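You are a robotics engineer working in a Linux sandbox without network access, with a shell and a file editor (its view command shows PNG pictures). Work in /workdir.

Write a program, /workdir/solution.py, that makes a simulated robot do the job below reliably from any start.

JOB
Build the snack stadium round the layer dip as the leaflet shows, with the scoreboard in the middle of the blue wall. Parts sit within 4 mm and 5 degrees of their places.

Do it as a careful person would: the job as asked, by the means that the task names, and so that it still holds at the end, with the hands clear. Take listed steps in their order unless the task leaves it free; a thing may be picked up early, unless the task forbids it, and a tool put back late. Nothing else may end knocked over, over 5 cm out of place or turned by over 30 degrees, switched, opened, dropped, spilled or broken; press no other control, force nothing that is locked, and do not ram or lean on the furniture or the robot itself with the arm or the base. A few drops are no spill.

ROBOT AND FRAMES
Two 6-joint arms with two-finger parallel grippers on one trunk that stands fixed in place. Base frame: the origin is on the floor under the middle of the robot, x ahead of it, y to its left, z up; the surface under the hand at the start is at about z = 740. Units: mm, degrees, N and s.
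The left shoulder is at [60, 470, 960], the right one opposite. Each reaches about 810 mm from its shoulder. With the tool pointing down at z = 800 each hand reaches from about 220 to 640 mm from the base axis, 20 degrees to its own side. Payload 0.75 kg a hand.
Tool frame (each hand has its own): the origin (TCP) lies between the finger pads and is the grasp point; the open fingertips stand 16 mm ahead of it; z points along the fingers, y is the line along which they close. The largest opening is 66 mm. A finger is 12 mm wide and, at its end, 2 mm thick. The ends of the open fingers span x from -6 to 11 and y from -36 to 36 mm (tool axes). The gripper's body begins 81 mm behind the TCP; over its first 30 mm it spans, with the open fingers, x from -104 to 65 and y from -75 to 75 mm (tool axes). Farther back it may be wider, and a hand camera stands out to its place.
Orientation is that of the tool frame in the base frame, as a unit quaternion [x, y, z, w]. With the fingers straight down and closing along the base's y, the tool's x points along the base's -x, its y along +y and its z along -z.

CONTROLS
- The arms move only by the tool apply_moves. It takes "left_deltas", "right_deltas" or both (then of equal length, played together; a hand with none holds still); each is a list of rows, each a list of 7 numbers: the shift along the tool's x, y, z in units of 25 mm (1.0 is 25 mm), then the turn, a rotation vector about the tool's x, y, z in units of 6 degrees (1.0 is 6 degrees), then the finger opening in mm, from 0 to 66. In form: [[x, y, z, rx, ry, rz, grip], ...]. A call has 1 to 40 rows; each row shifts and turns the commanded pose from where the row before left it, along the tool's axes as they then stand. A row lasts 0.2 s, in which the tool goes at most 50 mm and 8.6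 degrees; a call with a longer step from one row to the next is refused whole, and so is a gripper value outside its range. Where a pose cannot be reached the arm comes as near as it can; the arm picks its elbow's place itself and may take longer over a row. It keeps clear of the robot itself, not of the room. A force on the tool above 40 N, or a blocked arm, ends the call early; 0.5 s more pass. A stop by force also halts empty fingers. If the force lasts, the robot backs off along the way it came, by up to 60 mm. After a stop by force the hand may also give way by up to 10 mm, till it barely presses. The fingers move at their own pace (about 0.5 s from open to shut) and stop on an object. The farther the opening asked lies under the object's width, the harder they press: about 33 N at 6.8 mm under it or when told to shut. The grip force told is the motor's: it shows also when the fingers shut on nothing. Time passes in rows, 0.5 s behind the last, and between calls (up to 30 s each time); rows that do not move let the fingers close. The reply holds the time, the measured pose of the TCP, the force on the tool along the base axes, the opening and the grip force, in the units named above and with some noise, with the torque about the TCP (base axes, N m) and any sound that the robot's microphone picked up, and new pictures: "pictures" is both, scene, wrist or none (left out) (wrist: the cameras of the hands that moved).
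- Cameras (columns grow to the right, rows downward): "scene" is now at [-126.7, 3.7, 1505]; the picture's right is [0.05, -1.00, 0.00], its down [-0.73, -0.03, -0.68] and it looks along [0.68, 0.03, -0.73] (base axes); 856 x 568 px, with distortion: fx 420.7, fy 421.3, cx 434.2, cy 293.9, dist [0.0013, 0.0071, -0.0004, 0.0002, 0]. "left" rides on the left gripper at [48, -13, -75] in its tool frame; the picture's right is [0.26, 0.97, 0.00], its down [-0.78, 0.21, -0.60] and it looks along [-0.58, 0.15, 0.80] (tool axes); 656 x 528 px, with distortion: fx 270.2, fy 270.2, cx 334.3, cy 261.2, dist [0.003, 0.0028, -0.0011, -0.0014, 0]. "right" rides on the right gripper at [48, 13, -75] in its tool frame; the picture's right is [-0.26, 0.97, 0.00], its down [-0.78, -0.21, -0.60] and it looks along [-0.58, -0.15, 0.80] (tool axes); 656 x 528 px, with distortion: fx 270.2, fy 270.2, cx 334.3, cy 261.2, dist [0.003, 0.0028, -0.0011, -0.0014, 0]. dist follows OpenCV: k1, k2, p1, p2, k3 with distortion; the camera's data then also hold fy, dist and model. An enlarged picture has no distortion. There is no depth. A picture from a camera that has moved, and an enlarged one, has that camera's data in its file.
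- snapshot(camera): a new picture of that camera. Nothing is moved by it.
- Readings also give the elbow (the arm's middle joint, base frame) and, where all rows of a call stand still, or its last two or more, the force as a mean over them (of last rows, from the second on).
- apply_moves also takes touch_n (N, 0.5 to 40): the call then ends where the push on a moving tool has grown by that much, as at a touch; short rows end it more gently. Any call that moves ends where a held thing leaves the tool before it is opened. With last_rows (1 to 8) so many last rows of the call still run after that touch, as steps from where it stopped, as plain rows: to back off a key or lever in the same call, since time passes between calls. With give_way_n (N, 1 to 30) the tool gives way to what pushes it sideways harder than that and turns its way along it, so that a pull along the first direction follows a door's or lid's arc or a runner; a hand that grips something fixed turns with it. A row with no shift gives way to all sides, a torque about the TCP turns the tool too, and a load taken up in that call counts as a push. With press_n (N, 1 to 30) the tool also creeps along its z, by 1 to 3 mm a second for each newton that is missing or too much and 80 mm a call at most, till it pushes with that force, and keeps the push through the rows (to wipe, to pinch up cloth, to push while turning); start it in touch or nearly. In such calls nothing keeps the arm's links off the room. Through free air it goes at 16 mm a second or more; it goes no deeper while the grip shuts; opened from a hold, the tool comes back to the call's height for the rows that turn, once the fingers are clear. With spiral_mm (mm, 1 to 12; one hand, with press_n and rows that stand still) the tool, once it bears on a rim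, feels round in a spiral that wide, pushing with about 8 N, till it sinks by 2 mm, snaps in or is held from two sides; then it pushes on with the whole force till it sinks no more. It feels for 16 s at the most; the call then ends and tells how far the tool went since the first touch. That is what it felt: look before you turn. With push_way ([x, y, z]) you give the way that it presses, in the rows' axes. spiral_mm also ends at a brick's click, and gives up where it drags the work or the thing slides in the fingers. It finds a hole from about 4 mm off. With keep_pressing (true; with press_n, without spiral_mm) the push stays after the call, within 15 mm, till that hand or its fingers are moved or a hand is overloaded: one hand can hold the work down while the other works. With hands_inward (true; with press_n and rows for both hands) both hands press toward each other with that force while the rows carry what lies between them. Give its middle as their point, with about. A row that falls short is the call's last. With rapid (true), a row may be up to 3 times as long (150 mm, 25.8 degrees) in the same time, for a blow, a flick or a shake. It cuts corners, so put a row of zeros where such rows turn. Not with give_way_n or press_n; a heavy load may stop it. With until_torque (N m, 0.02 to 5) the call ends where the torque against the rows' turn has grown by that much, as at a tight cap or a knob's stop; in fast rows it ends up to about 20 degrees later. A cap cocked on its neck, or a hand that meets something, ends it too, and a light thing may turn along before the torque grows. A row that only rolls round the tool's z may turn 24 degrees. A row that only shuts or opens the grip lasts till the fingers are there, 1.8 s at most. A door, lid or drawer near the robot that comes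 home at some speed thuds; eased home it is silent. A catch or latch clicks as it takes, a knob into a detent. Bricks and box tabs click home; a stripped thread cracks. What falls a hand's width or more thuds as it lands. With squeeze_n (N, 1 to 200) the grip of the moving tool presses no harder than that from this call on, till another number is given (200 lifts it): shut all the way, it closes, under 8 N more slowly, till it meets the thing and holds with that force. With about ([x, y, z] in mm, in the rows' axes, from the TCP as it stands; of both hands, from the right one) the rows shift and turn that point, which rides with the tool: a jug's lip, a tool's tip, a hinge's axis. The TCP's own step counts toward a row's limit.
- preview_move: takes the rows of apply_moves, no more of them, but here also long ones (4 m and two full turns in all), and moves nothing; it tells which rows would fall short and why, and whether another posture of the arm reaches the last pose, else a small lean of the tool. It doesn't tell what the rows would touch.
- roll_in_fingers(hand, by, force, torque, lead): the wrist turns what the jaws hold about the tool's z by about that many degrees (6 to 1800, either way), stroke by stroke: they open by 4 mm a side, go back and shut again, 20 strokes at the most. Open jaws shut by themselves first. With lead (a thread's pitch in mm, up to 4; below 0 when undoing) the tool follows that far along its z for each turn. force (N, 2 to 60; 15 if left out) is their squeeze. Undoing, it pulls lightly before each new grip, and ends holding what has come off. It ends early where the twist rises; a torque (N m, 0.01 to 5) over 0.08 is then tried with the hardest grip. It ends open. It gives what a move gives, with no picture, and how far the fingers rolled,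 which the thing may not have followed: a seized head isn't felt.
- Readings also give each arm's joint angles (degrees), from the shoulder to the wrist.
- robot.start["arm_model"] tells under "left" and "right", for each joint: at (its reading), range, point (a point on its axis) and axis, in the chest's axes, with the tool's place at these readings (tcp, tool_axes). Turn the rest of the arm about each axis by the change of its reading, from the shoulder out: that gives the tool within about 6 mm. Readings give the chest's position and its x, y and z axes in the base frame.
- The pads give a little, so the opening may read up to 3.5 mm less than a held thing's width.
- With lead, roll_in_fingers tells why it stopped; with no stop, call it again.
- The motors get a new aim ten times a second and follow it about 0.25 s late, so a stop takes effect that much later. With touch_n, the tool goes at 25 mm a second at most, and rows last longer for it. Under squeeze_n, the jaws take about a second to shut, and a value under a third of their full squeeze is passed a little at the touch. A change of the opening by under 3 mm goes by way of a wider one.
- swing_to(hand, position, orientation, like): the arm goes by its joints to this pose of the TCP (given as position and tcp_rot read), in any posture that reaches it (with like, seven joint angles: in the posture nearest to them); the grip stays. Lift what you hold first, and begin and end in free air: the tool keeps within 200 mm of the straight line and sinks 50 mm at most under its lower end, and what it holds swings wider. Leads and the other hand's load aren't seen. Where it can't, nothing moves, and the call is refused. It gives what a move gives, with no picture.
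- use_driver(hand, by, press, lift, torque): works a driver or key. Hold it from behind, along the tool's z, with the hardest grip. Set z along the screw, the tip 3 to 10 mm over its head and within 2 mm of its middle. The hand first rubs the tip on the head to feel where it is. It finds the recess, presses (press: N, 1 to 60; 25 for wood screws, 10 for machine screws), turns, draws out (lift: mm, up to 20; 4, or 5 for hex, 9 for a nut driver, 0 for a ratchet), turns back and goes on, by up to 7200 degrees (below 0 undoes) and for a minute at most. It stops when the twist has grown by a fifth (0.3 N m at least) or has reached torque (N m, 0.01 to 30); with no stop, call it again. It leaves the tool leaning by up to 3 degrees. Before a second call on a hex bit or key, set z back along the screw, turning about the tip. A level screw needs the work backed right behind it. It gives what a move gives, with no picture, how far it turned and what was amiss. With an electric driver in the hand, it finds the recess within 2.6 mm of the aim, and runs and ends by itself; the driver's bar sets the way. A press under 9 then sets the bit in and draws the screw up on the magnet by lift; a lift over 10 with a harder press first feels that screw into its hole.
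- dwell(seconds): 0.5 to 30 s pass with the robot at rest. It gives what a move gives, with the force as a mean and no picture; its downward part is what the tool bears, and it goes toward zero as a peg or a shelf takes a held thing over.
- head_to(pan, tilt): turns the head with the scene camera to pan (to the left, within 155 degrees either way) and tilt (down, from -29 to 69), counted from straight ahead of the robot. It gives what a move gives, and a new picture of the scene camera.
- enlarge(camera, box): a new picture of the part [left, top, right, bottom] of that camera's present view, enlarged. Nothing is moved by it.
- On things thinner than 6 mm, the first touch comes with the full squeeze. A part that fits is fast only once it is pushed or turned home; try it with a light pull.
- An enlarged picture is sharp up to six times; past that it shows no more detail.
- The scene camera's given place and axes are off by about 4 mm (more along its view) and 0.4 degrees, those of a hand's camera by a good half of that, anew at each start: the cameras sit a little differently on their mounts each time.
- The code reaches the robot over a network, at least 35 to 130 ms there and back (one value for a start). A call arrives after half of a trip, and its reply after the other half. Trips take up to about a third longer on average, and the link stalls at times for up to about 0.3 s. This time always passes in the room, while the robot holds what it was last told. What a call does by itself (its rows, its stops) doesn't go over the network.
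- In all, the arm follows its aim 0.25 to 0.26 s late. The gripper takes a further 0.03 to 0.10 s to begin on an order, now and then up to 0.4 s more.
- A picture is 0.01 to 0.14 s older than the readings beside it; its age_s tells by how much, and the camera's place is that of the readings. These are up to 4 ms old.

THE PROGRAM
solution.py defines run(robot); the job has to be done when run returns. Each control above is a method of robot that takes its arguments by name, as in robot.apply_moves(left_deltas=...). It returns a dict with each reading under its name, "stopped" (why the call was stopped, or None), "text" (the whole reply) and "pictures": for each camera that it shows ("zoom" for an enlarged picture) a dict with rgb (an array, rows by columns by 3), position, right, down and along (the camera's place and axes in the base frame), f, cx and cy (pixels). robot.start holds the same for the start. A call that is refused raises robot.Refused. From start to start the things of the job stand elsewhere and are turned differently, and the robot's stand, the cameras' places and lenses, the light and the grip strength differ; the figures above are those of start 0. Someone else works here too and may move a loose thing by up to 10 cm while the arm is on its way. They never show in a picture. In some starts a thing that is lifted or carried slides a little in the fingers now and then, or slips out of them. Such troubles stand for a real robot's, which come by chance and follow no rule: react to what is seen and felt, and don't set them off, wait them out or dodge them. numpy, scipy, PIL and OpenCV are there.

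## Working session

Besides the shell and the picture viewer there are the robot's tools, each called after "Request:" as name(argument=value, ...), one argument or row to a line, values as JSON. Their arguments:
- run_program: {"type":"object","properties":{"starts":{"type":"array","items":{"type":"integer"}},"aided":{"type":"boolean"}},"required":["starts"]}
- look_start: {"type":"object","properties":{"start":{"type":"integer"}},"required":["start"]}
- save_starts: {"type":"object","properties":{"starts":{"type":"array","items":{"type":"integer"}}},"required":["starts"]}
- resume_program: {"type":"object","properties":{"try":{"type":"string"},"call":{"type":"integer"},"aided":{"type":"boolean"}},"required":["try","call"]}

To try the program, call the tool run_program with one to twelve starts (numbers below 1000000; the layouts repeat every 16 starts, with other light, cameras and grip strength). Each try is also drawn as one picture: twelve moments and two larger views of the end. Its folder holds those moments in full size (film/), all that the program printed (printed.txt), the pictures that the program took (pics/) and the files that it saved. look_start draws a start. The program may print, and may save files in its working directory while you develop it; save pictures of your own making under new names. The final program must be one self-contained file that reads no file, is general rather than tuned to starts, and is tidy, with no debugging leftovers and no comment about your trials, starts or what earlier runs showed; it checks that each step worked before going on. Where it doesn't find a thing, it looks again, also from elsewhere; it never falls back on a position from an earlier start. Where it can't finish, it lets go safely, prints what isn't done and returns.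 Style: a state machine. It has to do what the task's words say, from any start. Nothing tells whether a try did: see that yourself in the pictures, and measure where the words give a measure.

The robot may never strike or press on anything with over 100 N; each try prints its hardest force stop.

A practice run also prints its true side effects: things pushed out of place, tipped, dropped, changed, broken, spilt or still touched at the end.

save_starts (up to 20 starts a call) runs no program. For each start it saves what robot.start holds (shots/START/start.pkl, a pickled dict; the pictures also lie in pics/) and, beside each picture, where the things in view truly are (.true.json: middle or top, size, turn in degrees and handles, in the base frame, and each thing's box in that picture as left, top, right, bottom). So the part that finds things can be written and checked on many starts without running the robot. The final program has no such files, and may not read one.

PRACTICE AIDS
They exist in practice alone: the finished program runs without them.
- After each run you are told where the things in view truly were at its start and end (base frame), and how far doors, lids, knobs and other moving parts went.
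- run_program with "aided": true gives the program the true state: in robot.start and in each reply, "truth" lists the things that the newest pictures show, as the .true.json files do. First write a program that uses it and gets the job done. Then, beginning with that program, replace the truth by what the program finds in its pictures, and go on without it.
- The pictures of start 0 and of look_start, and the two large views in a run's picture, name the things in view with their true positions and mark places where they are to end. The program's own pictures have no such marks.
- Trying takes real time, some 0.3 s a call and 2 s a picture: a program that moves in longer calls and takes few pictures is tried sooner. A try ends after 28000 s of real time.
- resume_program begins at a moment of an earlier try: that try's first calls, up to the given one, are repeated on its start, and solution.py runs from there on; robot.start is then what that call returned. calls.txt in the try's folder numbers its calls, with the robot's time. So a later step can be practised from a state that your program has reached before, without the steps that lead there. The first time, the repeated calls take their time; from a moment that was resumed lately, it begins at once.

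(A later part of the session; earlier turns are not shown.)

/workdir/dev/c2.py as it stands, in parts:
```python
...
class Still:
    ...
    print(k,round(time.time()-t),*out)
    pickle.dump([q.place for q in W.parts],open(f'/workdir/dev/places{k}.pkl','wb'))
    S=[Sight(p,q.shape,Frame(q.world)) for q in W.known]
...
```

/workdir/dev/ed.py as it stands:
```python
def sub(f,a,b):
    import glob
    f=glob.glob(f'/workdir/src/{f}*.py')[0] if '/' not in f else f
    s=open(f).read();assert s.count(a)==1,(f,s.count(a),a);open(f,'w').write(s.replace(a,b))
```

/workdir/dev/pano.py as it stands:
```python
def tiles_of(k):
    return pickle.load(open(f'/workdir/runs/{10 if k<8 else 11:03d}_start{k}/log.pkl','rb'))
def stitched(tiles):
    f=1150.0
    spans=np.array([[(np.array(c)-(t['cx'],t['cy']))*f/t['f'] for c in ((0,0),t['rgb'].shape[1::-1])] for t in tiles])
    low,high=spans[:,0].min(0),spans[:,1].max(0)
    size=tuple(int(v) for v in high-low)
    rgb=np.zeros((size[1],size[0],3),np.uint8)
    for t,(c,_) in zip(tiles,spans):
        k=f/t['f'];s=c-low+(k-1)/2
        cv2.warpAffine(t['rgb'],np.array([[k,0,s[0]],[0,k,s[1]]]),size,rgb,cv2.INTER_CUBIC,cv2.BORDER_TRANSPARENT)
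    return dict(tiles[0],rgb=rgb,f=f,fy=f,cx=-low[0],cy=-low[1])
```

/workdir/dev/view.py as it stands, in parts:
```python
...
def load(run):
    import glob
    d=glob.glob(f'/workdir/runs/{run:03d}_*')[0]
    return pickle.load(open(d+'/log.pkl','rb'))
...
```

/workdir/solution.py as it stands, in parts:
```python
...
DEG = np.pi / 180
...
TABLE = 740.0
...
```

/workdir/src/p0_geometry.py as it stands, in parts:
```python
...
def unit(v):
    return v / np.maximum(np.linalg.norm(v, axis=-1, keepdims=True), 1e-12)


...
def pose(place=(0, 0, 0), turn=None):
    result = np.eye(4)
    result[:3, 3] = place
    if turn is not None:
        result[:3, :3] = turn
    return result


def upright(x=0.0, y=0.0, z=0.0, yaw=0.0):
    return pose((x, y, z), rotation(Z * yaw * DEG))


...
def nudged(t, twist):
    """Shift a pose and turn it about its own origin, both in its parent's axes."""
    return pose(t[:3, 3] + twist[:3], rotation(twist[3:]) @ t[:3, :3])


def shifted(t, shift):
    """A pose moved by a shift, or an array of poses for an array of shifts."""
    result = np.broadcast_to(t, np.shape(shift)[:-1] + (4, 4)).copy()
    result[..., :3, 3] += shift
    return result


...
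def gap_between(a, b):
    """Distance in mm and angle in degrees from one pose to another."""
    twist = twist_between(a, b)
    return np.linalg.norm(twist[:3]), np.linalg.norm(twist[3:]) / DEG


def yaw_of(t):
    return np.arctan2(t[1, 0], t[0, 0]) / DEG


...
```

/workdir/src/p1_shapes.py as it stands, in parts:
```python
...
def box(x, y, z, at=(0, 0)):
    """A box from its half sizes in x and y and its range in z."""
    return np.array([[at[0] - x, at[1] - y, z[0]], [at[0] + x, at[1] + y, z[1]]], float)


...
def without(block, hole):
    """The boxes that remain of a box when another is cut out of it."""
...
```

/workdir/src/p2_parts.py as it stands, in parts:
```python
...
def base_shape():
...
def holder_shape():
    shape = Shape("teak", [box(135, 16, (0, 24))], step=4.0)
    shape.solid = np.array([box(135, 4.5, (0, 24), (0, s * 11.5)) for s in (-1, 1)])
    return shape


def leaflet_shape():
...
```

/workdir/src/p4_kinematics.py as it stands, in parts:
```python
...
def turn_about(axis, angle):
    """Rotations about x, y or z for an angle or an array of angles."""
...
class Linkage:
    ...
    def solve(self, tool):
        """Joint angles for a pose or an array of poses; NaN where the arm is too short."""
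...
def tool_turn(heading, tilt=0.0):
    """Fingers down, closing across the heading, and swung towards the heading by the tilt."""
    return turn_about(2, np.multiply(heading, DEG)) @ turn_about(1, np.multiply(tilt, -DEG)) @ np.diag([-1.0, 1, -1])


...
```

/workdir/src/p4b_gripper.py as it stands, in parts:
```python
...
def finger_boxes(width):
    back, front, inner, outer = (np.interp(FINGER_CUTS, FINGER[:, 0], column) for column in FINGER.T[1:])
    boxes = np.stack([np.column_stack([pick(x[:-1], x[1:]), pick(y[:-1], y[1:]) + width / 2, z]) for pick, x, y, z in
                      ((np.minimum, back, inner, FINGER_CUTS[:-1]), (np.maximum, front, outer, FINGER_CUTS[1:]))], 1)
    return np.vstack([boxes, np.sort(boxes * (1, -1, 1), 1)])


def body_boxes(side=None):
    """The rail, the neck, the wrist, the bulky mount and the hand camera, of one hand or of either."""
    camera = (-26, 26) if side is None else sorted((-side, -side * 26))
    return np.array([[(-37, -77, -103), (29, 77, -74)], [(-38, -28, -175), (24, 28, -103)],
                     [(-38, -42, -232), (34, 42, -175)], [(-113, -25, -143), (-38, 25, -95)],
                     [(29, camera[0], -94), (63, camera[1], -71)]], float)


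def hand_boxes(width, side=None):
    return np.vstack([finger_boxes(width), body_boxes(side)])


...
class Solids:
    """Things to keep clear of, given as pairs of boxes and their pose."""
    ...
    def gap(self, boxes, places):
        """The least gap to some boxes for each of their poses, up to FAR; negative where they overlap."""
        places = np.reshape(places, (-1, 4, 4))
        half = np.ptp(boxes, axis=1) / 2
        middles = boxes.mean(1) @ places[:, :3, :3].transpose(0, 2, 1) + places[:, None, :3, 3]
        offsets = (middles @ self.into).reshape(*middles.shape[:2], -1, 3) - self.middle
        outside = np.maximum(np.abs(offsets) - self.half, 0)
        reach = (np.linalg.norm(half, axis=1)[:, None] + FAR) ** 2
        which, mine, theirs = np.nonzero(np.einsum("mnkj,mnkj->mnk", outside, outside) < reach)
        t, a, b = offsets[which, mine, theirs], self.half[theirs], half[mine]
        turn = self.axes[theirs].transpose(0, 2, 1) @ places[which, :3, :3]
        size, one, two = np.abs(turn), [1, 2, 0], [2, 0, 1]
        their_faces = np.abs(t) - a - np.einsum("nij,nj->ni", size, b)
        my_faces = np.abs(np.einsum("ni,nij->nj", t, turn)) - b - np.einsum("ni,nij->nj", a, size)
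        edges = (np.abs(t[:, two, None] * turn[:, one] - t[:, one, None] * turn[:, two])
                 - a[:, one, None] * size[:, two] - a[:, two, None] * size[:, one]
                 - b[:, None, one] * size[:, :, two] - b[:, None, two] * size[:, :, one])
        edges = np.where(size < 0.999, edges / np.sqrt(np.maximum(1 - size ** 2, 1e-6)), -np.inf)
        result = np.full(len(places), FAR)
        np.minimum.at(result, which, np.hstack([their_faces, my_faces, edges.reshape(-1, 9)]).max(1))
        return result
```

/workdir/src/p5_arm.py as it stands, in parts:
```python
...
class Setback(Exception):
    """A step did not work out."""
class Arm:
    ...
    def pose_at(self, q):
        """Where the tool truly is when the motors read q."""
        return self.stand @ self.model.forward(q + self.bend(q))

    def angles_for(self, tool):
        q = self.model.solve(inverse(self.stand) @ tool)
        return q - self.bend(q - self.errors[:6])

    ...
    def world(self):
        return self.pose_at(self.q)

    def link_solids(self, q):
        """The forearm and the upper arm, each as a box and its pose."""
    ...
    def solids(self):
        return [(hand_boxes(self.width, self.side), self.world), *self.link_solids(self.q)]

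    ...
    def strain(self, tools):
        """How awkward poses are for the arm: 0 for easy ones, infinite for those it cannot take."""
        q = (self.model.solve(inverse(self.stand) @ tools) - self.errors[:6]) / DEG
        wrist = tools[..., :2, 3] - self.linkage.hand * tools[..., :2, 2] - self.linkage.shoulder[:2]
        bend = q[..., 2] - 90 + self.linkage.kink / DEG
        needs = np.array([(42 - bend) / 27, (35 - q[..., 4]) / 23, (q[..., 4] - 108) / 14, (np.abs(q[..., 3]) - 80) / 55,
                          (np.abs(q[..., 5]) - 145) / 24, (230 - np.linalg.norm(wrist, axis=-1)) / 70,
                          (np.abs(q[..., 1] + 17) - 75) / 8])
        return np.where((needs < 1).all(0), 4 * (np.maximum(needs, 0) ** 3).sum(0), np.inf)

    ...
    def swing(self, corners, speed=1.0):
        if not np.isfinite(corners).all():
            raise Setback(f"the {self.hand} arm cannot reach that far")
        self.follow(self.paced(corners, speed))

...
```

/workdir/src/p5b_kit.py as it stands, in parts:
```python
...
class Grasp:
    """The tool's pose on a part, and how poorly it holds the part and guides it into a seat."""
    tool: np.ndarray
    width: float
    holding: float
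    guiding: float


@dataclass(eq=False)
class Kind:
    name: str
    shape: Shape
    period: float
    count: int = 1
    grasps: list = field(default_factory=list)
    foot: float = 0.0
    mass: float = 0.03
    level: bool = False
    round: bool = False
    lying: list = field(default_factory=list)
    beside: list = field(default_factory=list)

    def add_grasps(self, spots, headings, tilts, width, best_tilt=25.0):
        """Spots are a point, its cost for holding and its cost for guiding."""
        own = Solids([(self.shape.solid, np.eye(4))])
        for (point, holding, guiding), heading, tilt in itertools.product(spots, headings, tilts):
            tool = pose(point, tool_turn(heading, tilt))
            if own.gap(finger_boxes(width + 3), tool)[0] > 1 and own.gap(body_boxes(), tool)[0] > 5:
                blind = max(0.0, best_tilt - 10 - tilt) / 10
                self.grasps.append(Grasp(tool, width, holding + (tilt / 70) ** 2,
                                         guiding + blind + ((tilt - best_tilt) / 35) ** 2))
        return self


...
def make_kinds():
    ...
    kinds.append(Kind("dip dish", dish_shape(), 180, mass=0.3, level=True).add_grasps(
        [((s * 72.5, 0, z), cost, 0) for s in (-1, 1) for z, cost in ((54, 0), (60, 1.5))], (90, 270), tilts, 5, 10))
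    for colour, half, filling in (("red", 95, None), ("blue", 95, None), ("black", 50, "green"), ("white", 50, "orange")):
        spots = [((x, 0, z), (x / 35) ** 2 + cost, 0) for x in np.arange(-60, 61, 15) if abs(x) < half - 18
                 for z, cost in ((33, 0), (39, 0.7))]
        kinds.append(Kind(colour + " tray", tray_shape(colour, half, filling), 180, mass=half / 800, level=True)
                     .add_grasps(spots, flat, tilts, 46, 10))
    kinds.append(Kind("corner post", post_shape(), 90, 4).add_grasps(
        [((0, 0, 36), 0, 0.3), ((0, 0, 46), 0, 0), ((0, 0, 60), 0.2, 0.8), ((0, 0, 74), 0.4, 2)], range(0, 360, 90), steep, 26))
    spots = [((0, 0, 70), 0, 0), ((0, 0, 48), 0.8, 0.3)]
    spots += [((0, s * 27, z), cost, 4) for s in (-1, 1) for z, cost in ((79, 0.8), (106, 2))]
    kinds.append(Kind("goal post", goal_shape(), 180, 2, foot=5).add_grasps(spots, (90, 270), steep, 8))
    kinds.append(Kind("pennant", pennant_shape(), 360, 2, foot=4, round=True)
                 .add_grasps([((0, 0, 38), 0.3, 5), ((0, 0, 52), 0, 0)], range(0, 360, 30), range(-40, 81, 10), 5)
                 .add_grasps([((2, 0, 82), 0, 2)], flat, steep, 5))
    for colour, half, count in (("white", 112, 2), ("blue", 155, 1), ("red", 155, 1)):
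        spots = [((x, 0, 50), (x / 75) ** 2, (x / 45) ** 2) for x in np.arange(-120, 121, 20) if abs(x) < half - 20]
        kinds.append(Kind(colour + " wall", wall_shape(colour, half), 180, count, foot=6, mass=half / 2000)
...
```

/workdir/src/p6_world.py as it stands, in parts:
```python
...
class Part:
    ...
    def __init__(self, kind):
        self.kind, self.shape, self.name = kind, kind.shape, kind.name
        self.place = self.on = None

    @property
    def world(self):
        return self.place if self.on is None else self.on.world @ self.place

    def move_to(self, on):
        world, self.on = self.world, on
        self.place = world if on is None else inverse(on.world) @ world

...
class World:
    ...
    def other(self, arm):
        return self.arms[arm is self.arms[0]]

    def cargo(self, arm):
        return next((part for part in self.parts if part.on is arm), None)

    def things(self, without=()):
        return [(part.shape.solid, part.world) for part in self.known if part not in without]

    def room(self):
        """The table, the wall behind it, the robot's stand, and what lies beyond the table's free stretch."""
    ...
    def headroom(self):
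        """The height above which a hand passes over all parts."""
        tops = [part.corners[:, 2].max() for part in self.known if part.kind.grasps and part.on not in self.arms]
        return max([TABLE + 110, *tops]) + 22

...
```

```bash
cd /workdir/dev; python3 - <<'E'
from ed import sub
sub('p5_','**{self.hand + "_deltas": part}))','**{self.hand + "_deltas": part}, pictures="none"))')
sub('p5_','''self.linkage.solve(pose((330, 640 * self.side, 1100), tool_turn(0)))''','''pose((330, 640 * self.side, 1100), tool_turn(0))''')
sub('p5b','''    kinds = [Kind("base", base_shape(), 180), Kind("leaflet", leaflet_shape(), 360), Kind("holder", holder_shape(), 180)]
''','''    kinds = [Kind("base", base_shape(), 180, loose=False).add_grasps(
        [((x, -125, 31), 0, 0) for x in range(-40, 41, 20)], flat, tilts, 34)]
    kinds += [Kind("leaflet", leaflet_shape(), 360, loose=False), Kind("holder", holder_shape(), 180, loose=False)]
''')
sub('p5b','''    round: bool = False
''','''    round: bool = False
    loose: bool = True
''')
sub('p6','if part.kind.grasps and part.on not in self.arms','if part.kind.loose and part.on not in self.arms')
sub('p5b','''    part: object = None
    tries: int = 0
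''','''    part: object = None
    filled: bool = False
    tries: int = 0
''')
sub('p5b','''        [((x, 0, z), (x / 35) ** 2 + cost, (x / 25) ** 2) for x in (-30, -15, 0, 15, 30) for z, cost in ((34, 0), (44, 0.5))],
        flat, steep, 18))''','''        [((x, 0, z), (x / 35) ** 2 + cost, (x / 35) ** 2) for x in range(-42, 43, 14) for z, cost in ((36, 0), (47, 0.5))],
        flat, range(-40, 76, 5), 18))''')
E
cat > ../src/p7_motion.py <<'E'
# ---------------------------------------------------------------------------
# Travel: clear paths through free air
# ---------------------------------------------------------------------------

TRAVEL_GAP = 14.0


class Pilot:
    """Takes an arm, and what it holds, up over all parts and down to a pose."""

    def __init__(self, world, arm):
        self.arm, self.cargo, self.headroom = arm, world.cargo(arm), world.headroom
        self.bodies = [(hand_boxes(max(arm.grip, arm.width), arm.side), np.eye(4))]
        if self.cargo:
            self.bodies.append((self.cargo.shape.solid, self.cargo.place))
        self.things = Solids(world.things([self.cargo]) + world.other(arm).solids())
        self.room = Solids(world.room())

    def lowest(self, tool):
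        return min(lowest(boxes, tool @ place) for boxes, place in self.bodies)

    def levelled(self, tool):
        if not (self.cargo and self.cargo.kind.level):
            return tool
        up = (tool @ self.cargo.place)[:3, 2]
        return nudged(tool, np.r_[0, 0, 0, unit(np.cross(up, Z)) * np.arccos(np.clip(up[2], -1, 1))])

    def eased(self, tool, most=200.0):
        """The pose drawn in, or pushed out, as far as the arm needs."""
        inward = unit((self.arm.linkage.shoulder - tool[:3, 3]) * (1, 1, 0))
        steps = np.linspace(-most, most, 81)
        options = shifted(tool, np.outer(steps, inward))
        return options[np.argmin(np.minimum(self.arm.strain(options), 1e3) + np.abs(steps) / 10)]

    def climb(self, tool):
        """Poses from this one up to the headroom."""
        rise = max(0.0, self.headroom - self.lowest(tool))
        return [self.eased(shifted(tool, Z * h), 0.6 * h) for h in np.linspace(0, rise, int(np.ceil(rise / 15)) + 1)]

    def cruise(self, tools):
        """Joint angles from pose to pose, kept level and above the headroom."""
        corners = np.array([self.arm.angles_for(tool) for tool in tools])
        if not np.isfinite(corners).all():
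            return corners
        path = [corners[0]]
        for a, b in zip(corners, corners[1:]):
            for q in np.linspace(a, b, int(np.abs(b - a).max() / (3 * DEG)) + 2)[1:]:
                tool = self.levelled(self.arm.pose_at(q))
                rise = max(0.0, self.headroom - self.lowest(tool))
                plain = rise < 0.1 and not (self.cargo and self.cargo.kind.level)
                path.append(q if plain else self.arm.angles_for(self.eased(shifted(tool, Z * rise))))
        return np.array(path)

    def gap(self, path):
        """The least gap along a path; minus infinity if the arm cannot follow it."""
        if not np.isfinite(path).all() or np.abs(np.diff(path, axis=0)).max(initial=0) > 30 * DEG:
            return -np.inf
        tools = np.array([self.arm.pose_at(q) for q in path])
        boxes, places = zip(*(self.arm.link_solids(q)[0] for q in path))
        return min(self.things.gap(boxes[0], np.array(places)).min(),
                   *(solids.gap(boxes, tools @ place).min() for solids in (self.things, self.room) for boxes, place in self.bodies))

    def detours(self, tool):
        return [[], [self.eased(shifted(tool, Z * 90))], [self.eased(shifted(tool, -80 * tool[:3, 2]))]]

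    def path_to(self, tool):
        up, down = self.climb(self.arm.world), self.climb(tool)[::-1]
        rising, sinking = (np.array([self.arm.angles_for(step) for step in steps]) for steps in (up, down))
        if self.gap(sinking) < 1:
            raise Setback(f"the way down is not clear for the {self.arm.hand} arm")
        hub = self.eased(self.levelled(pose((400, 380 * self.arm.side, 1080), tool_turn(-20 * self.arm.side, 25))))
        wanted = min(TRAVEL_GAP, self.gap(rising[-1:]) - 1, self.gap(sinking[:1]) - 1)
        best_gap, best = -np.inf, None
        for middle, first, last in itertools.product(([], [hub]), self.detours(up[-1]), self.detours(down[0])):
            path = self.cruise([up[-1], *first, *middle, *last, down[0]])
            gap = self.gap(path)
            if gap > best_gap:
                best_gap, best = gap, path
            if gap >= wanted:
                break
        if best_gap < min(4.0, wanted):
            raise Setback(f"no clear path for the {self.arm.hand} arm")
        return [*rising[1:], *best[1:], *sinking]

    def go(self, tool):
        self.arm.swing(self.path_to(tool), 0.7 if self.cargo else 1.0)


E
cat > ../src/p7b_planner.py <<'E'
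# ---------------------------------------------------------------------------
# Planning: which hand takes a part, by which grasp, and where the other takes it over
# ---------------------------------------------------------------------------

LEAST_GAP = 1.5
PLAYS = (8.0, 5.0, 3.0)
WAY_OUT = np.array([0.0, 12, 26, 45, 70])
LIFT = 30.0
HANDOVER_COST = 10.0
HANDOVER_SPOTS = np.array([(x, y, 0.0) for x in (350, 430) for y in (-90, 0, 90)])
LEVEL_TURNS = turn_about(2, np.arange(0, 360, 10) * DEG)
ANY_TURNS = np.array([turn_about(2, yaw * DEG) @ turn_about(1, lean * DEG) @ turn_about(2, spin)
                      for lean, count in ((0, 1), (25, 6), (50, 8), (75, 12), (100, 12), (125, 8))
                      for spin in np.arange(count) * 2 * np.pi / count for yaw in range(0, 360, 20)])


def closeness(gap):
    """The cost of passing things at this gap."""
    return np.where(gap < LEAST_GAP, np.inf, (np.maximum(8 - gap, 0) / 3) ** 2)


@dataclass
class Move:
    """A hand takes or leaves a part at a pose, with this opening, coming or going along this way."""
    cost: float = np.inf
    arm: Arm = None
    grasp: Grasp = None
    place: np.ndarray = None
    opening: float = WIDEST
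    way: np.ndarray = None

    @property
    def tool(self):
        return self.place @ self.grasp.tool


def cheapest(moves):
    return min(moves, key=lambda move: move.cost, default=Move())


def rate_moves(arm, shape, grasps, place, obstacles, rise):
    """For each grasp, the best move at a pose of the part, which also has to rise from there."""
    moves = [Move() for _ in grasps]
    tools = place @ np.array([grasp.tool for grasp in grasps])
    effort = np.maximum(arm.strain(tools), arm.strain(shifted_each(tools, Z * rise)))
    effort[lowest(body_boxes(arm.side), tools) < TABLE + 25] = np.inf
    others, everything = Solids(obstacles), Solids([*obstacles, (shape.solid, place)])
    for width in {grasp.width for grasp in grasps}:
        live = np.flatnonzero(np.isfinite(effort) & [grasp.width == width for grasp in grasps])
        shut = hand_boxes(width, arm.side)
        live = live[others.gap(shut, tools[live]) >= LEAST_GAP]
        rising = least_gap(others, shut, tools[live], Z, np.linspace(0, rise, 4))
        for play, ways in itertools.product(PLAYS, (np.tile(Z, (len(live), 1)), -tools[live, :3, 2])):
            opening = min(width + 2 * play, WIDEST)
            gaps = np.minimum(rising, least_gap(everything, hand_boxes(opening, arm.side), tools[live], ways, WAY_OUT))
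            costs = closeness(gaps) + np.maximum(effort[live], arm.strain(shifted_each(tools[live], ways * 45)))
            for index, cost, way in zip(live, costs, ways):
                if cost < moves[index].cost:
                    moves[index] = Move(cost, arm, grasps[index], place, opening, way)
    return moves


def shifted_each(tools, shifts):
    result = tools.copy()
    result[:, :3, 3] += shifts
    return result


def least_gap(solids, boxes, tools, ways, distances):
    return np.min([solids.gap(boxes, shifted_each(tools, ways * distance)) for distance in distances], axis=0)


class Planner:
    """The cheapest ways for the parts of one kind into one seat."""

    def __init__(self, world, seat, part=None):
        self.world, self.seat, self.kind = world, seat, seat.kind
        self.obstacles = world.room() + world.things([part])
        self.puts = {arm: self.rate_puts(arm, self.kind.grasps) for arm in world.arms}
        self.holding = np.array([grasp.holding for grasp in self.kind.grasps])
        self.finish = {arm: np.array([move.cost for move in self.puts[arm]]) for arm in world.arms}

    def rate_puts(self, arm, grasps):
        goal = self.seat.goal(self.world.base)
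        options = [rate_moves(arm, self.kind.shape, grasps, goal @ upright(yaw=yaw), self.obstacles, self.seat.depth + LIFT)
                   for yaw in range(0, 360, self.kind.period)]
        return [replace(move, cost=move.cost + grasp.guiding) for grasp, move in zip(grasps, map(cheapest, zip(*options)))]

    def least_costs(self, arm, passes):
        """For each grasp, a lower bound on the cost from holding the part to having it seated."""
        onward = HANDOVER_COST + self.least_costs(self.world.other(arm), passes - 1).min() if passes else np.inf
        return self.holding + np.minimum(self.finish[arm], onward)

    def take(self, part, passes):
        """The best way to pick a part up, with the cost of all that follows."""
        obstacles = self.world.room() + self.world.things([part])
        options = []
        for arm in self.world.arms:
            moves = rate_moves(arm, part.shape, self.kind.grasps, part.world, obstacles, part.rise)
            options += [(move.cost + part.misgivings(move) + bound, move, put)
                        for move, bound, put in zip(moves, self.least_costs(arm, passes), self.puts[arm]) if move.arm]
        best = Move()
        for bound, move, put in sorted(options, key=lambda option: option[0])[:80]:
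            if bound >= best.cost:
                break
            spent = move.cost + part.misgivings(move) + move.grasp.holding
            rest = self.onward(move.arm, move.grasp, put, passes, best.cost - spent)
            best = cheapest([best, replace(move, cost=spent + rest.cost)])
        return best

    def onward(self, giver, held, put, passes, limit=np.inf):
        """From a hold: to put the part in its seat, or the other hand's move to take it over."""
        if not passes:
            return put
        best, taker = put, self.world.other(giver)
        bounds = HANDOVER_COST + self.least_costs(taker, passes - 1)
        live = np.flatnonzero(bounds < min(best.cost, limit))
        crowding = self.crowding(giver, held, taker, [self.kind.grasps[index] for index in live])
        for bound, index, crowded in sorted(zip(bounds[live] + crowding, live, crowding))[:30 // passes ** 2]:
            if bound >= min(best.cost, limit):
                break
            move = self.meeting(giver, held, taker, self.kind.grasps[index])
            spent = HANDOVER_COST + crowded + move.cost + self.holding[index]
            if spent < min(best.cost, limit):
                rest = self.onward(taker, move.grasp, self.puts[taker][index], passes - 1, min(best.cost, limit) - spent)
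                best = cheapest([best, replace(move, cost=spent + rest.cost)])
        return best

    def crowding(self, giver, held, taker, grasps):
        """The cost of both hands being on the part, while one comes and the other goes."""
        if not grasps:
            return np.zeros(0)
        tools = np.array([grasp.tool for grasp in grasps])
        staying = Solids([(hand_boxes(held.width, giver.side), held.tool)])
        coming = least_gap(staying, hand_boxes(max(grasp.width for grasp in grasps) + 2 * PLAYS[0], taker.side),
                           tools, -tools[:, :3, 2], WAY_OUT)
        going = Solids([(hand_boxes(held.width + 2 * PLAYS[0], giver.side), held.tool @ pose(-Z * way)) for way in WAY_OUT])
        return closeness(np.minimum(coming, going.gap(hand_boxes(min(grasp.width for grasp in grasps), taker.side), tools)) - 2)

    def meeting(self, giver, held, taker, grasp):
        """The best pose of the part in the air between the two hands."""
        turns = LEVEL_TURNS if self.kind.level else ANY_TURNS
        turns = turns[(turns @ (grasp.tool - held.tool)[:3, 2])[:, 1] * giver.side > 0.6]
        places = np.tile(np.eye(4), (len(turns), len(HANDOVER_SPOTS), 1, 1))
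        places[..., :3, :3] = turns[:, None]
        places[..., :3, 3] = HANDOVER_SPOTS - (turns @ (held.tool + grasp.tool)[:3, 3] / 2)[:, None]
        places = places.reshape(-1, 4, 4)
        if not len(places):
            return Move()
        hand = hand_boxes(WIDEST)
        places[:, 2, 3] += self.world.headroom + 3 - np.min(
            [lowest(hand, places @ held.tool), lowest(hand, places @ grasp.tool), lowest(self.kind.shape.solid, places)], axis=0)
        costs = giver.strain(places @ held.tool) + (1 - places[:, 2, 2]) + np.maximum(
            taker.strain(places @ grasp.tool), taker.strain(places @ grasp.tool @ pose(-Z * WAY_OUT[-1])))
        costs += np.maximum(giver.strain(places @ held.tool @ pose(-Z * WAY_OUT[-1])) - 1, 0)
        place = places[np.argmin(costs)]
        return Move(costs.min(), taker, grasp, place, min(grasp.width + 2 * PLAYS[0], WIDEST), -(place @ grasp.tool)[:3, 2])


E
python3 - <<'E'
import sys;sys.path.insert(0,'/workdir/dev')
from ed import sub
sub('p6','''        self.place = self.on = None

''','''        self.place = self.on = None
        self.rise = 35.0
        self.failed = []

    def misgivings(self, move):
        """The cost of trying a grasp like those that have failed on this part."""
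        return 4.0 * sum(arm is move.arm and max(gap_between(grasp.tool, move.grasp.tool)) < 12 for arm, grasp in self.failed)

''')
sub('p4b','''.reshape(*middles.shape[:2], -1, 3)''','''.reshape(*middles.shape[:2], *self.middle.shape)''')
E
cat > d1.py <<'E'
from c2 import *
def loaded(k):
    d=tiles_of(k);W=World(Still(d))
    for q,pl in zip(W.parts,pickle.load(open(f'/workdir/dev/places{k}.pkl','rb'))): q.place=pl
    return W
def say(m):
    if m.arm is None: return 'NONE'
    t=m.grasp.tool;z=t[:3,2];return f"{m.arm.hand[0]}({t[0,3]:.0f},{t[1,3]:.0f},{t[2,3]:.0f}|h{np.degrees(np.arctan2(-t[0,1],t[1,1])):.0f} t{np.degrees(np.arcsin(-t[2,0])):.0f} o{m.opening-m.grasp.width:.0f}{'v' if m.way[2]>.999 else 'z'}){m.cost:.1f}"
if __name__=='__main__':
  for k in map(int,sys.argv[1:]):
    W=loaded(k);print('start',k,W.base.world[:2,3])
    for seat in W.seats:
        t=time.time();P=Planner(W,seat);free=[p for p in W.known if p.kind is seat.kind and p.on is None]
        for passes in (1,2):
            opts=[(P.take(p,passes),p) for p in free];m,p=min(opts,key=lambda o:o[0].cost)
            if m.arm: break
        out=[say(m)]
        while m.arm:
            n=P.onward(m.arm,m.grasp,P.rate_puts(m.arm,[m.grasp])[0],passes);out.append(say(n))
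            if n.arm is m.arm: break
            m=n;passes-=1
        print(f'  {seat.name:24s}{time.time()-t:.1f}s',*out)
        p.place=seat.goal(W.base);p.move_to(W.base);seat.part=p
E
export OMP_NUM_THREADS=1; python3 c2.py 2 & python3 d1.py 0 13; wait
```

```text
2 49 base:1.00/0 leaflet:0.82 holder:0.81 dipdish:0.92/1 redtray:0.81/3 bluetra:0.71/3 blacktr:0.71/3 whitetr:0.80/2 cornerp:0.94/0 cornerp:0.91/0 cornerp:0.87/1 cornerp:0.82/2 goalpos:0.88/3 goalpos:0.87/98 pennant:0.88/1 pennant:0.75/49 whitewa:0.99/1 whitewa:0.82/1 bluewal:0.98/1 redwall:0.99/1 scorebo:0.95
start 0 [477.78 -61.1 ]
  dip dish                0.1s r(72,0,60|h90 t60 o16v)12.3 r(72,0,60|h90 t60 o16v)5.5
  blue tray               1.9s NONE
  red tray                1.8s NONE
  white tray              5.4s r(-15,0,33|h180 t-30 o16z)14.0 l(30,0,39|h180 t40 o16z)13.6 l(30,0,39|h180 t40 o16v)1.8
  black tray              0.8s r(0,0,39|h-0 t-0 o16v)1.9 r(0,0,39|h-0 t-0 o10v)1.2
  left goal post          0.8s l(0,-27,106|h90 t20 o16v)6.1 l(0,-27,106|h90 t20 o16v)4.0
  right goal post         3.3s l(0,0,70|h90 t-40 o16z)16.5 r(0,-27,106|h90 t30 o16z)16.2 r(0,-27,106|h90 t30 o16v)4.0
  far left corner post    0.9s l(0,0,60|h-0 t30 o16z)1.2 l(0,0,60|h-0 t30 o16z)0.9
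  far right corner post   2.8s r(0,0,46|h-0 t20 o16z)0.1 r(0,0,46|h-0 t20 o16v)0.0
  near left corner post   1.6s l(0,0,60|h-0 t50 o16v)3.0 l(0,0,60|h-0 t50 o16v)1.3
  near right corner post  1.3s NONE
  blue wall               0.5s l(0,0,50|h-0 t-20 o10z)20.9 r(-80,0,50|h-0 t30 o16z)19.9 r(-80,0,50|h-0 t30 o16v)8.5
  red wall                1.0s l(-20,0,50|h-0 t10 o16z)2.4 l(-20,0,50|h-0 t10 o16v)2.2
  left white wall         0.7s l(-20,0,50|h-0 t-0 o10v)2.3 l(-20,0,50|h-0 t-0 o16v)1.2
  right white wall        6.9s l(40,0,50|h-0 t-40 o16v)12.7 r(-40,0,50|h180 t-0 o16v)12.1 r(-40,0,50|h180 t-0 o16v)1.8
  scoreboard              0.3s NONE
  left pennant            0.4s l(0,0,52|h-0 t50 o16z)1.4 l(0,0,52|h-0 t50 o16v)0.9
  right pennant           5.3s NONE
start 13 [507.   -63.84]
  dip dish                0.2s r(-72,0,60|h-90 t-0 o10v)11.0 r(-72,0,60|h-90 t-0 o16v)4.8
  blue tray               2.6s NONE
  red tray                1.4s NONE
  white tray              9.0s r(-15,0,33|h180 t-30 o16z)14.0 l(30,0,39|h180 t40 o16z)13.6 l(30,0,39|h180 t40 o16v)1.8
  black tray              1.2s r(0,0,39|h-0 t-0 o16v)1.9 r(0,0,39|h-0 t-0 o10v)1.2
  left goal post          1.1s l(0,27,106|h-90 t30 o16v)6.2 l(0,27,106|h-90 t30 o16v)4.0
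  right goal post         4.2s l(0,0,70|h90 t-40 o16z)16.6 r(0,-27,106|h90 t30 o16z)16.2 r(0,-27,106|h90 t30 o16v)4.0
  far left corner post    1.5s l(0,0,74|h180 t40 o16z)6.0 l(0,0,74|h180 t40 o6z)5.3
  far right corner post   38.6s r(0,0,46|h90 t20 o16z)0.1 r(0,0,46|h90 t20 o16v)0.0
  near left corner post   2.4s l(0,0,46|h-0 t20 o16z)0.1 l(0,0,46|h-0 t20 o16v)0.0
  near right corner post  11.3s NONE
  blue wall               0.4s NONE
  red wall                1.2s l(40,0,50|h180 t10 o16z)3.2 l(40,0,50|h180 t10 o16v)2.9
  left white wall         0.7s l(-20,0,50|h180 t-0 o10v)2.6 l(-20,0,50|h180 t-0 o16v)1.5
  right white wall        7.2s l(-60,0,50|h180 t-20 o16v)13.7 r(60,0,50|h180 t20 o16z)12.7 r(60,0,50|h180 t20 o16v)1.9
  scoreboard              0.1s NONE
  left pennant            0.5s NONE
  right pennant           3.2s NONE
```

```bash
cd /workdir/dev; export OMP_NUM_THREADS=1; cat > d2.py <<'E'
from d1 import *
W=loaded(0)
print(finger_boxes(0)[:9].reshape(-1,6))
for n,kind in W.kinds.items(): print(n,len(kind.grasps),sorted({tuple(g.tool[:3,3].tolist()) for g in kind.grasps})[:4])
for i,seat in enumerate(W.seats):
    if i in (0,1,10,15,17):
        P=Planner(W,seat);print(seat.name)
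        for a in W.arms: print('  ',*[say(m) for m in sorted(P.puts[a],key=lambda m:m.cost)[:4]])
        G=seat.goal(W.base);tools=G@np.array([g.tool for g in seat.kind.grasps])
        if i in(1,15):
          for a in W.arms:
            st=a.strain(tools);gap=Solids(P.obstacles).gap(hand_boxes(seat.kind.grasps[0].width+6,a.side),tools)
            for j in np.argsort(-gap+1e3*~np.isfinite(st))[:4]: print('     ',a.hand,tools[j,:3,3],tools[j,:3,2],st[j],gap[j])
    p=[p for p in W.known if p.kind is seat.kind and p.on is None][0]
    p.place=seat.goal(W.base);p.move_to(W.base);seat.part=p
E
python3 d2.py
```

```text
[[-27.     3.5  -80.    29.    40.   -57.  ]
 [-27.     2.5  -57.    29.    30.   -40.  ]
 [-20.     1.7  -40.    21.    24.   -28.  ]
 [-16.4    1.03 -28.    18.    19.2  -18.  ]
 [-13.4    0.5  -18.    15.5   15.2  -10.  ]
 [-11.     0.37 -10.    13.5   12.    -3.  ]
 [ -8.89   0.24  -3.    11.78   9.49   4.  ]
 [ -6.77   0.1    4.    10.07   6.98  11.  ]
 [ -4.66   0.    11.     8.35   4.47  16.5 ]]
base 100 [(-40.0, -125.0, 31.0), (-20.0, -125.0, 31.0), (0.0, -125.0, 31.0), (20.0, -125.0, 31.0)]
leaflet 0 []
holder 0 []
dip dish 16 [(-72.5, 0.0, 60.0), (72.5, 0.0, 60.0)]
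red tray 342 [(-60.0, 0.0, 33.0), (-60.0, 0.0, 39.0), (-45.0, 0.0, 33.0), (-45.0, 0.0, 39.0)]
blue tray 342 [(-60.0, 0.0, 33.0), (-60.0, 0.0, 39.0), (-45.0, 0.0, 33.0), (-45.0, 0.0, 39.0)]
black tray 214 [(-30.0, 0.0, 33.0), (-30.0, 0.0, 39.0), (-15.0, 0.0, 33.0), (-15.0, 0.0, 39.0)]
white tray 214 [(-30.0, 0.0, 33.0), (-30.0, 0.0, 39.0), (-15.0, 0.0, 33.0), (-15.0, 0.0, 39.0)]
corner post 240 [(0.0, 0.0, 36.0), (0.0, 0.0, 46.0), (0.0, 0.0, 60.0), (0.0, 0.0, 74.0)]
goal post 142 [(0.0, -27.0, 79.0), (0.0, -27.0, 106.0), (0.0, 0.0, 48.0), (0.0, 0.0, 70.0)]
pennant 96 [(0.0, 0.0, 38.0), (0.0, 0.0, 52.0), (2.0, 0.0, 82.0)]
white wall 152 [(-80.0, 0.0, 50.0), (-60.0, 0.0, 50.0), (-40.0, 0.0, 50.0), (-20.0, 0.0, 50.0)]
blue wall 206 [(-120.0, 0.0, 50.0), (-100.0, 0.0, 50.0), (-80.0, 0.0, 50.0), (-60.0, 0.0, 50.0)]
red wall 206 [(-120.0, 0.0, 50.0), (-100.0, 0.0, 50.0), (-80.0, 0.0, 50.0), (-60.0, 0.0, 50.0)]
scoreboard 640 [(-42.0, 0.0, 36.0), (-42.0, 0.0, 47.0), (-28.0, 0.0, 36.0), (-28.0, 0.0, 47.0)]
dip dish
   l(-72,0,60|h90 t60 o16v)5.4 l(72,0,60|h-90 t60 o16v)5.4 l(-72,0,60|h-90 t-40 o16v)9.6 l(72,0,60|h90 t-40 o16v)9.6
   r(-72,0,60|h90 t-0 o16v)4.8 r(-72,0,60|h-90 t-0 o16v)4.8 r(72,0,60|h90 t-0 o16v)4.8 r(72,0,60|h-90 t-0 o16v)4.8
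blue tray
   NONE NONE NONE NONE
   NONE NONE NONE NONE
      left [561.93 -16.38 788.  ] [ 0.    0.17 -0.98] inf 1.0000000000001976
      left [561.78 -61.38 788.  ] [-0.   -0.17 -0.98] inf 1.000000000000199
      left [561.98  -1.38 788.  ] [ 0.  0. -1.] inf 1.0000000000001918
      left [561.98  -1.38 788.  ] [-0.   -0.34 -0.94] inf 1.0000000000001967
      right [ 561.58 -121.38  788.  ] [ 0.    0.17 -0.98] 3.144314996379268 1.0000000000000822
      right [ 561.58 -121.38  788.  ] [ 0.    0.34 -0.94] 0.03440797121761958 1.00000000000008
      right [ 561.63 -106.38  788.  ] [ 0.    0.34 -0.94] 0.493436900037449 1.0000000000000788
      right [ 561.58 -121.38  788.  ] [ 0.    0.17 -0.98] 3.144314996379268 0.9999999999999667
near right corner post
   NONE NONE NONE NONE
   r(0,0,46|h-0 t20 o16v)0.0 r(0,0,46|h90 t20 o16v)0.0 r(0,0,46|h180 t20 o16v)0.0 r(0,0,46|h-90 t20 o16v)0.0
scoreboard
   NONE NONE NONE NONE
   r(-28,0,47|h-0 t55 o16v)1.6 r(28,0,47|h180 t55 o16v)1.6 r(-28,0,47|h-0 t50 o16z)1.7 r(28,0,47|h180 t50 o16z)1.7
      left [597.92 -19.49 858.5 ] [ 0.    0.64 -0.77] inf 17.364633866035444
      left [597.69 -89.49 858.5 ] [-0.   -0.64 -0.77] inf 17.364633866035444
      left [597.83 -47.49 858.5 ] [-0.   -0.64 -0.77] inf 17.364633866035444
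      left [597.73 -75.49 858.5 ] [-0.   -0.64 -0.77] inf 17.364633866035444
      right [597.69 -89.49 858.5 ] [ 0.    0.64 -0.77] 3.224101608608553 17.364633866035444
      right [ 597.64 -103.49  858.5 ] [ 0.    0.64 -0.77] 0.9607875852759679 17.364633866035444
      right [ 597.64 -103.49  858.5 ] [ 0.    0.57 -0.82] 3.176077916591645 16.81090863189756
      right [ 597.64 -103.49  858.5 ] [ 0.    0.82 -0.57] 0.03570581126684354 16.696842015342142
right pennant
   NONE NONE NONE NONE
   r(0,0,52|h-0 t30 o16v)0.0 r(0,0,52|h-0 t40 o16v)0.2 r(0,0,52|h-0 t20 o16v)0.2 r(0,0,52|h-0 t50 o16v)0.5
```

```bash
cd /workdir/dev; export OMP_NUM_THREADS=1; python3 - <<'E'
from ed import sub
sub('p2','''    shape.solid = np.array([box(75, 45, (0, 42)), box(2.5, 20, (42, 60), (72.5, 0)), box(2.5, 20, (42, 60), (-72.5, 0))])
''','''    shape.solid = np.array(without(box(75, 45, (0, 42)), box(70, 40, (34, 50)))
                           + [box(2.5, 20, (42, 60), (s * 72.5, 0)) for s in (-1, 1)])
''')
sub('p5b','for z, cost in ((54, 0), (60, 1.5))]','for z, cost in ((57, 0),)]')
sub('p5b','((33, 0), (39, 0.7))]','((33, 0), (39, 0.7), (43, 2))]')
sub('p7b','PLAYS = (8.0, 5.0, 3.0)','PLAYS = (8.0, 5.0, 3.0, 2.0)')
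E
cat > d2.py <<'E'
from d1 import *
W=loaded(0)
for i,seat in enumerate(W.seats):
    free=[p for p in W.known if p.kind is seat.kind and p.on is None]
    if i in (10,15,17):
        P=Planner(W,seat);print(seat.name);p=free[0];print(p.world[:3,3])
        L,R=W.arms
        mv=sorted(rate_moves(L,p.shape,p.kind.grasps,p.world,W.room()+W.things([p]),35),key=lambda m:m.cost)
        print(sum(m.arm is not None for m in mv))
        for m in mv[:6]:
            b=P.least_costs(R,0);live=np.flatnonzero(np.isfinite(b));c=P.crowding(L,m.grasp,R,[p.kind.grasps[j] for j in live])
            ok=live[np.isfinite(c)]
            print('  ',say(m),len(live),len(ok),[say(P.meeting(L,m.grasp,R,p.kind.grasps[j])) for j in ok[:4]])
    p=free[-1] if i==7 else free[0]
    p.place=seat.goal(W.base);p.move_to(W.base);seat.part=p
E
python3 d2.py
```

```text
near right corner post
[767.17 237.83 739.82]
0Traceback (most recent call last):
  File "/workdir/dev/d2.py", line 11, in <module>
    b=P.least_costs(R,0);live=np.flatnonzero(np.isfinite(b));c=P.crowding(L,m.grasp,R,[p.kind.grasps[j] for j in live])
                                                               ~~~~~~~~~~^^^^^^^^^^^^^^^^^^^^^^^^^^^^^^^^^^^^^^^^^^^^^^
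  File "/workdir/src/p7b_planner.py", line 134, in crowding
    staying = Solids([(hand_boxes(held.width, giver.side), held.tool)])
                                  ^^^^^^^^^^
AttributeError: 'NoneType' object has no attribute 'width'
```

```bash
cd /workdir/dev; export OMP_NUM_THREADS=1; cat > d3.py <<'E'
from d1 import *
W=loaded(0);L,R=W.arms
print(L.linkage.upper,L.linkage.fore,L.linkage.hand,L.linkage.kink/DEG,L.linkage.limits/DEG)
for p in W.known:
  if p.name in('corner post','scoreboard') and p.world[0,3]>600:
    print(p.name,p.world[:3,3],yaw_of(p.world))
    tools=p.world@np.array([g.tool for g in p.kind.grasps]);st=L.strain(tools);ob=W.room()+W.things([p])
    gap=Solids(ob).gap(hand_boxes(26,1),tools);low=lowest(body_boxes(1),tools)
    for j in np.argsort(st)[:5]: print('   ',tools[j,:3,3],tools[j,:3,2],st[j].round(2),L.linkage.solve(tools[j])/DEG,gap[j].round(1),low[j].round())
E
python3 d3.py
```

```text
305.91624670814724 299.99096653066067 199.7252863310001 78.77048795866327 [[-175.  175.]
 [-104.   70.]
 [   2.  178.]
 [-175.  175.]
 [-105.  126.]
 [-175.  175.]]
corner post [767.17 237.83 739.82] 46.20456067913
    [767.01 237.8  775.82] [-0.6  -0.62 -0.5 ] inf [-7.4  nan  nan  nan  nan  nan] -81.4 726.0
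    [767.01 237.8  775.82] [-0.53 -0.55 -0.65] inf [-8.53   nan   nan   nan   nan   nan] -68.9 751.0
    [767.01 237.8  775.82] [-0.44 -0.46 -0.77] inf [-9.96   nan   nan   nan   nan   nan] -52.2 776.0
    [767.01 237.8  775.82] [-0.34 -0.36 -0.87] inf [-11.67    nan    nan    nan    nan    nan] -34.2 802.0
    [767.01 237.8  775.82] [-0.23 -0.25 -0.94] inf [-13.65    nan    nan    nan    nan    nan] -24.2 827.0
corner post [696.38 197.46 740.06] 9.795037431788302
    [696.33 197.4  814.06] [ 0.85  0.15 -0.5 ] 0.14 [-32.95  60.63  57.52  76.6   37.22 -98.09] 15.4 795.0
    [696.33 197.4  814.06] [ 0.85  0.15 -0.5 ] 0.14 [-32.95  60.63  57.52  76.6   37.22  81.91] -18.5 764.0
    [696.33 197.4  814.06] [ 0.76  0.13 -0.64] 0.22 [-31.59  61.01  50.7   52.88  39.5  104.96] -20.3 788.0
    [696.33 197.4  814.06] [ 0.76  0.13 -0.64] 0.22 [-31.59  61.01  50.7   52.88  39.5  -75.04] 17.5 811.0
    [696.34 197.41 800.06] [ 0.85  0.15 -0.5 ] 0.66 [-32.95  62.38  56.87  78.02  36.97 -99.87] 9.8 781.0
scoreboard [697.99 111.88 740.01] 112.82772803262772
    [714.06  73.1  776.04] [ 0.25 -0.59 -0.77] inf [-24.8   nan   nan   nan   nan   nan] -8.5 776.0
    [714.06  73.1  776.04] [ 0.23 -0.53 -0.82] inf [-25.59    nan    nan    nan    nan    nan] -8.5 789.0
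    [714.06  73.1  776.04] [ 0.2  -0.46 -0.87] inf [-26.41    nan    nan    nan    nan    nan] -8.4 802.0
    [714.06  73.1  776.04] [ 0.17 -0.39 -0.91] inf [-27.24    nan    nan    nan    nan    nan] -5.3 814.0
    [714.06  73.1  776.04] [ 0.14 -0.31 -0.94] inf [-28.08    nan    nan    nan    nan    nan] 3.1 826.0
```

```bash
cd /workdir/dev; export OMP_NUM_THREADS=1; python3 - <<'E'
from ed import sub
sub('p5_','(np.abs(q[..., 1] + 17) - 75) / 8])','(np.abs(q[..., 1] + 17) - 76) / 10])')
sub('p5b','''    holding: float
    guiding: float
''','''    holding: float
    guiding: float
    squared: object = None
''')
sub('p5b','''    """The tool's pose on a part, and how poorly it holds the part and guides it into a seat."""''','''    """The tool's pose on a part, and how poorly it holds the part and guides it into a seat.

    A pinch is a skew grasp that should turn a standing part till it is held by the squared one."""''')
sub('p5b','''    foot: float = 0.0
''','''    pinches: list = field(default_factory=list)
    foot: float = 0.0
''')
sub('p5b','''        return self


@dataclass(eq=False)
class Seat:''','''        return self

    def add_pinches(self, points, headings, skews, width):
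        """Pinches with the fingertips, for parts that stand too far off to be grasped squarely."""
        own = Solids([(self.shape.solid, np.eye(4))])
        for point, heading, skew, tilt in itertools.product(points, headings, skews, (35, 45, 55, 60, 65)):
            square, skewed = (pose(point, tool_turn(heading + turn, tilt)) @ pose(-Z * 5) for turn in (0, skew))
            spans = [span for span in range(width, 58, 4) if own.gap(hand_boxes(span), skewed)[0] >= 0]
            if spans:
                self.pinches.append(Grasp(skewed, spans[0], 3 + (skew / 20) ** 2, 0, Grasp(square, width, 2, 2)))
        return self


@dataclass(eq=False)
class Seat:''')
sub('p5b','''range(0, 360, 90), steep, 26))''','''range(0, 360, 90), steep, 26)
        .add_pinches([(0, 0, 76)], range(0, 360, 90), range(-40, 41, 10), 26))''')
sub('p5b','''flat, range(-40, 76, 5), 18))''','''flat, range(-40, 76, 5), 18)
        .add_pinches([(-34, 0, 44)], [0], range(-50, 51, 10), 18).add_pinches([(34, 0, 44)], [180], range(-50, 51, 10), 18))''')
E
cat > d4.py <<'E'
from d1 import *
for k in map(int,sys.argv[1:]):
    W=loaded(k);print('start',k,W.base.world[:2,3])
    free=[p for p in W.known if p.kind.pinches]
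    for p in free:
        idx=[i for i,s in enumerate(W.seats) if s.kind is p.kind][0]
        built=[(s.kind.shape.solid,s.goal(W.base)) for s in W.seats[:idx]]
        gone=[q for q in W.known if any(s.kind is q.kind for s in W.seats[:idx])]
        def best(gr,ob): return cheapest([replace(m,cost=m.cost+g.holding) for a in W.arms for g,m in zip(gr,rate_moves(a,p.shape,gr,p.world,W.room()+ob,30))])
        later=best(p.kind.grasps,built+W.things(gone+free))
        if later.cost>5:
            allg=p.kind.grasps+p.kind.pinches
            print(f'   {p.name[:5]}{p.world[:2,3].round()} later',say(later),'now',say(best(allg,W.things([p]))),'alone',say(best(allg,W.things(free))),'bare',say(best(allg,W.things(W.parts[1:]))))
E
python3 d4.py 0 1 2 3 4 5 6 7 >o1 & python3 d4.py 8 9 10 11 12 13 14 15 >o2; wait; cat o1 o2
```

```text
start 0 [477.78 -61.1 ]
   corne[767. 238.] later NONE now l(-1,4,78|h-80 t60 o10z)5.6 alone l(-1,4,78|h-80 t60 o16v)5.5 bare l(-1,4,78|h-80 t60 o16v)5.5
   score[698. 112.] later NONE now NONE alone l(38,1,47|h-170 t55 o16v)3.9 bare l(38,1,47|h-170 t55 o16v)3.9
start 1 [481.6   48.15]
   corne[736. 183.] later NONE now l(-1,4,78|h-80 t65 o16v)4.6 alone l(-1,4,78|h-80 t65 o16v)4.6 bare l(-1,4,78|h-80 t65 o16v)4.6
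   score[668. 336.] later l(42,0,47|h-0 t-30 o16z)6.2 now l(28,0,47|h-0 t-25 o16z)7.0 alone l(37,0,48|h-170 t35 o16z)3.3 bare l(37,0,48|h-170 t35 o16z)3.3
start 2 [486.76 -62.84]
   score[691.  83.] later NONE now NONE alone NONE bare NONE
start 3 [482.16 -20.12]
start 4 [ 481.75 -162.01]
   corne[718. 137.] later l(0,0,74|h-90 t60 o16z)5.5 now l(-1,4,79|h-80 t55 o16v)4.5 alone l(-1,4,79|h-80 t55 o16v)4.5 bare l(-1,4,79|h-80 t55 o16v)4.5
   score[631.  50.] later NONE now NONE alone NONE bare l(-28,0,47|h-0 t50 o16z)2.4
start 5 [481.23 -60.91]
start 6 [445.59  34.76]
start 7 [428.76  -7.75]
   score[658.  96.] later NONE now l(36,2,48|h-130 t35 o12z)10.9 alone l(36,2,48|h-130 t35 o12z)10.9 bare l(38,2,47|h-150 t55 o16v)5.5
start 8 [482.91 -61.09]
start 9 [497.55 -69.38]
start 10 [487.36 -63.85]
   corne[680. -35.] later NONE now r(-4,1,78|h-10 t65 o16v)8.6 alone r(-4,1,78|h-10 t65 o16v)8.6 bare r(-4,1,78|h-10 t65 o16v)8.6
   score[657. 187.] later NONE now l(36,2,48|h-130 t35 o12z)12.1 alone l(36,2,48|h-130 t35 o12z)12.1 bare l(-37,2,48|h-40 t45 o16z)8.2
start 11 [483.33 -55.11]
   corne[688.  57.] later NONE now l(-4,2,78|h-30 t65 o16v)8.9 alone l(-4,2,78|h-30 t65 o16v)8.9 bare l(-2,4,78|h-60 t60 o16v)8.9
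start 12 [494.7  -64.18]
   score[728. 161.] later NONE now NONE alone NONE bare NONE
start 13 [507.   -63.84]
   score[713. 155.] later NONE now NONE alone NONE bare l(-38,1,47|h-20 t55 o16v)4.7
start 14 [425.44  -8.84]
start 15 [524.39  -5.12]
   corne[713. 132.] later NONE now l(-3,1,80|h-20 t45 o16v)6.0 alone l(-3,1,80|h-20 t45 o16v)6.0 bare l(0,0,74|h-0 t60 o16z)3.3
   score[722. 277.] later NONE now NONE alone NONE bare l(38,2,47|h-150 t55 o16v)6.5
```

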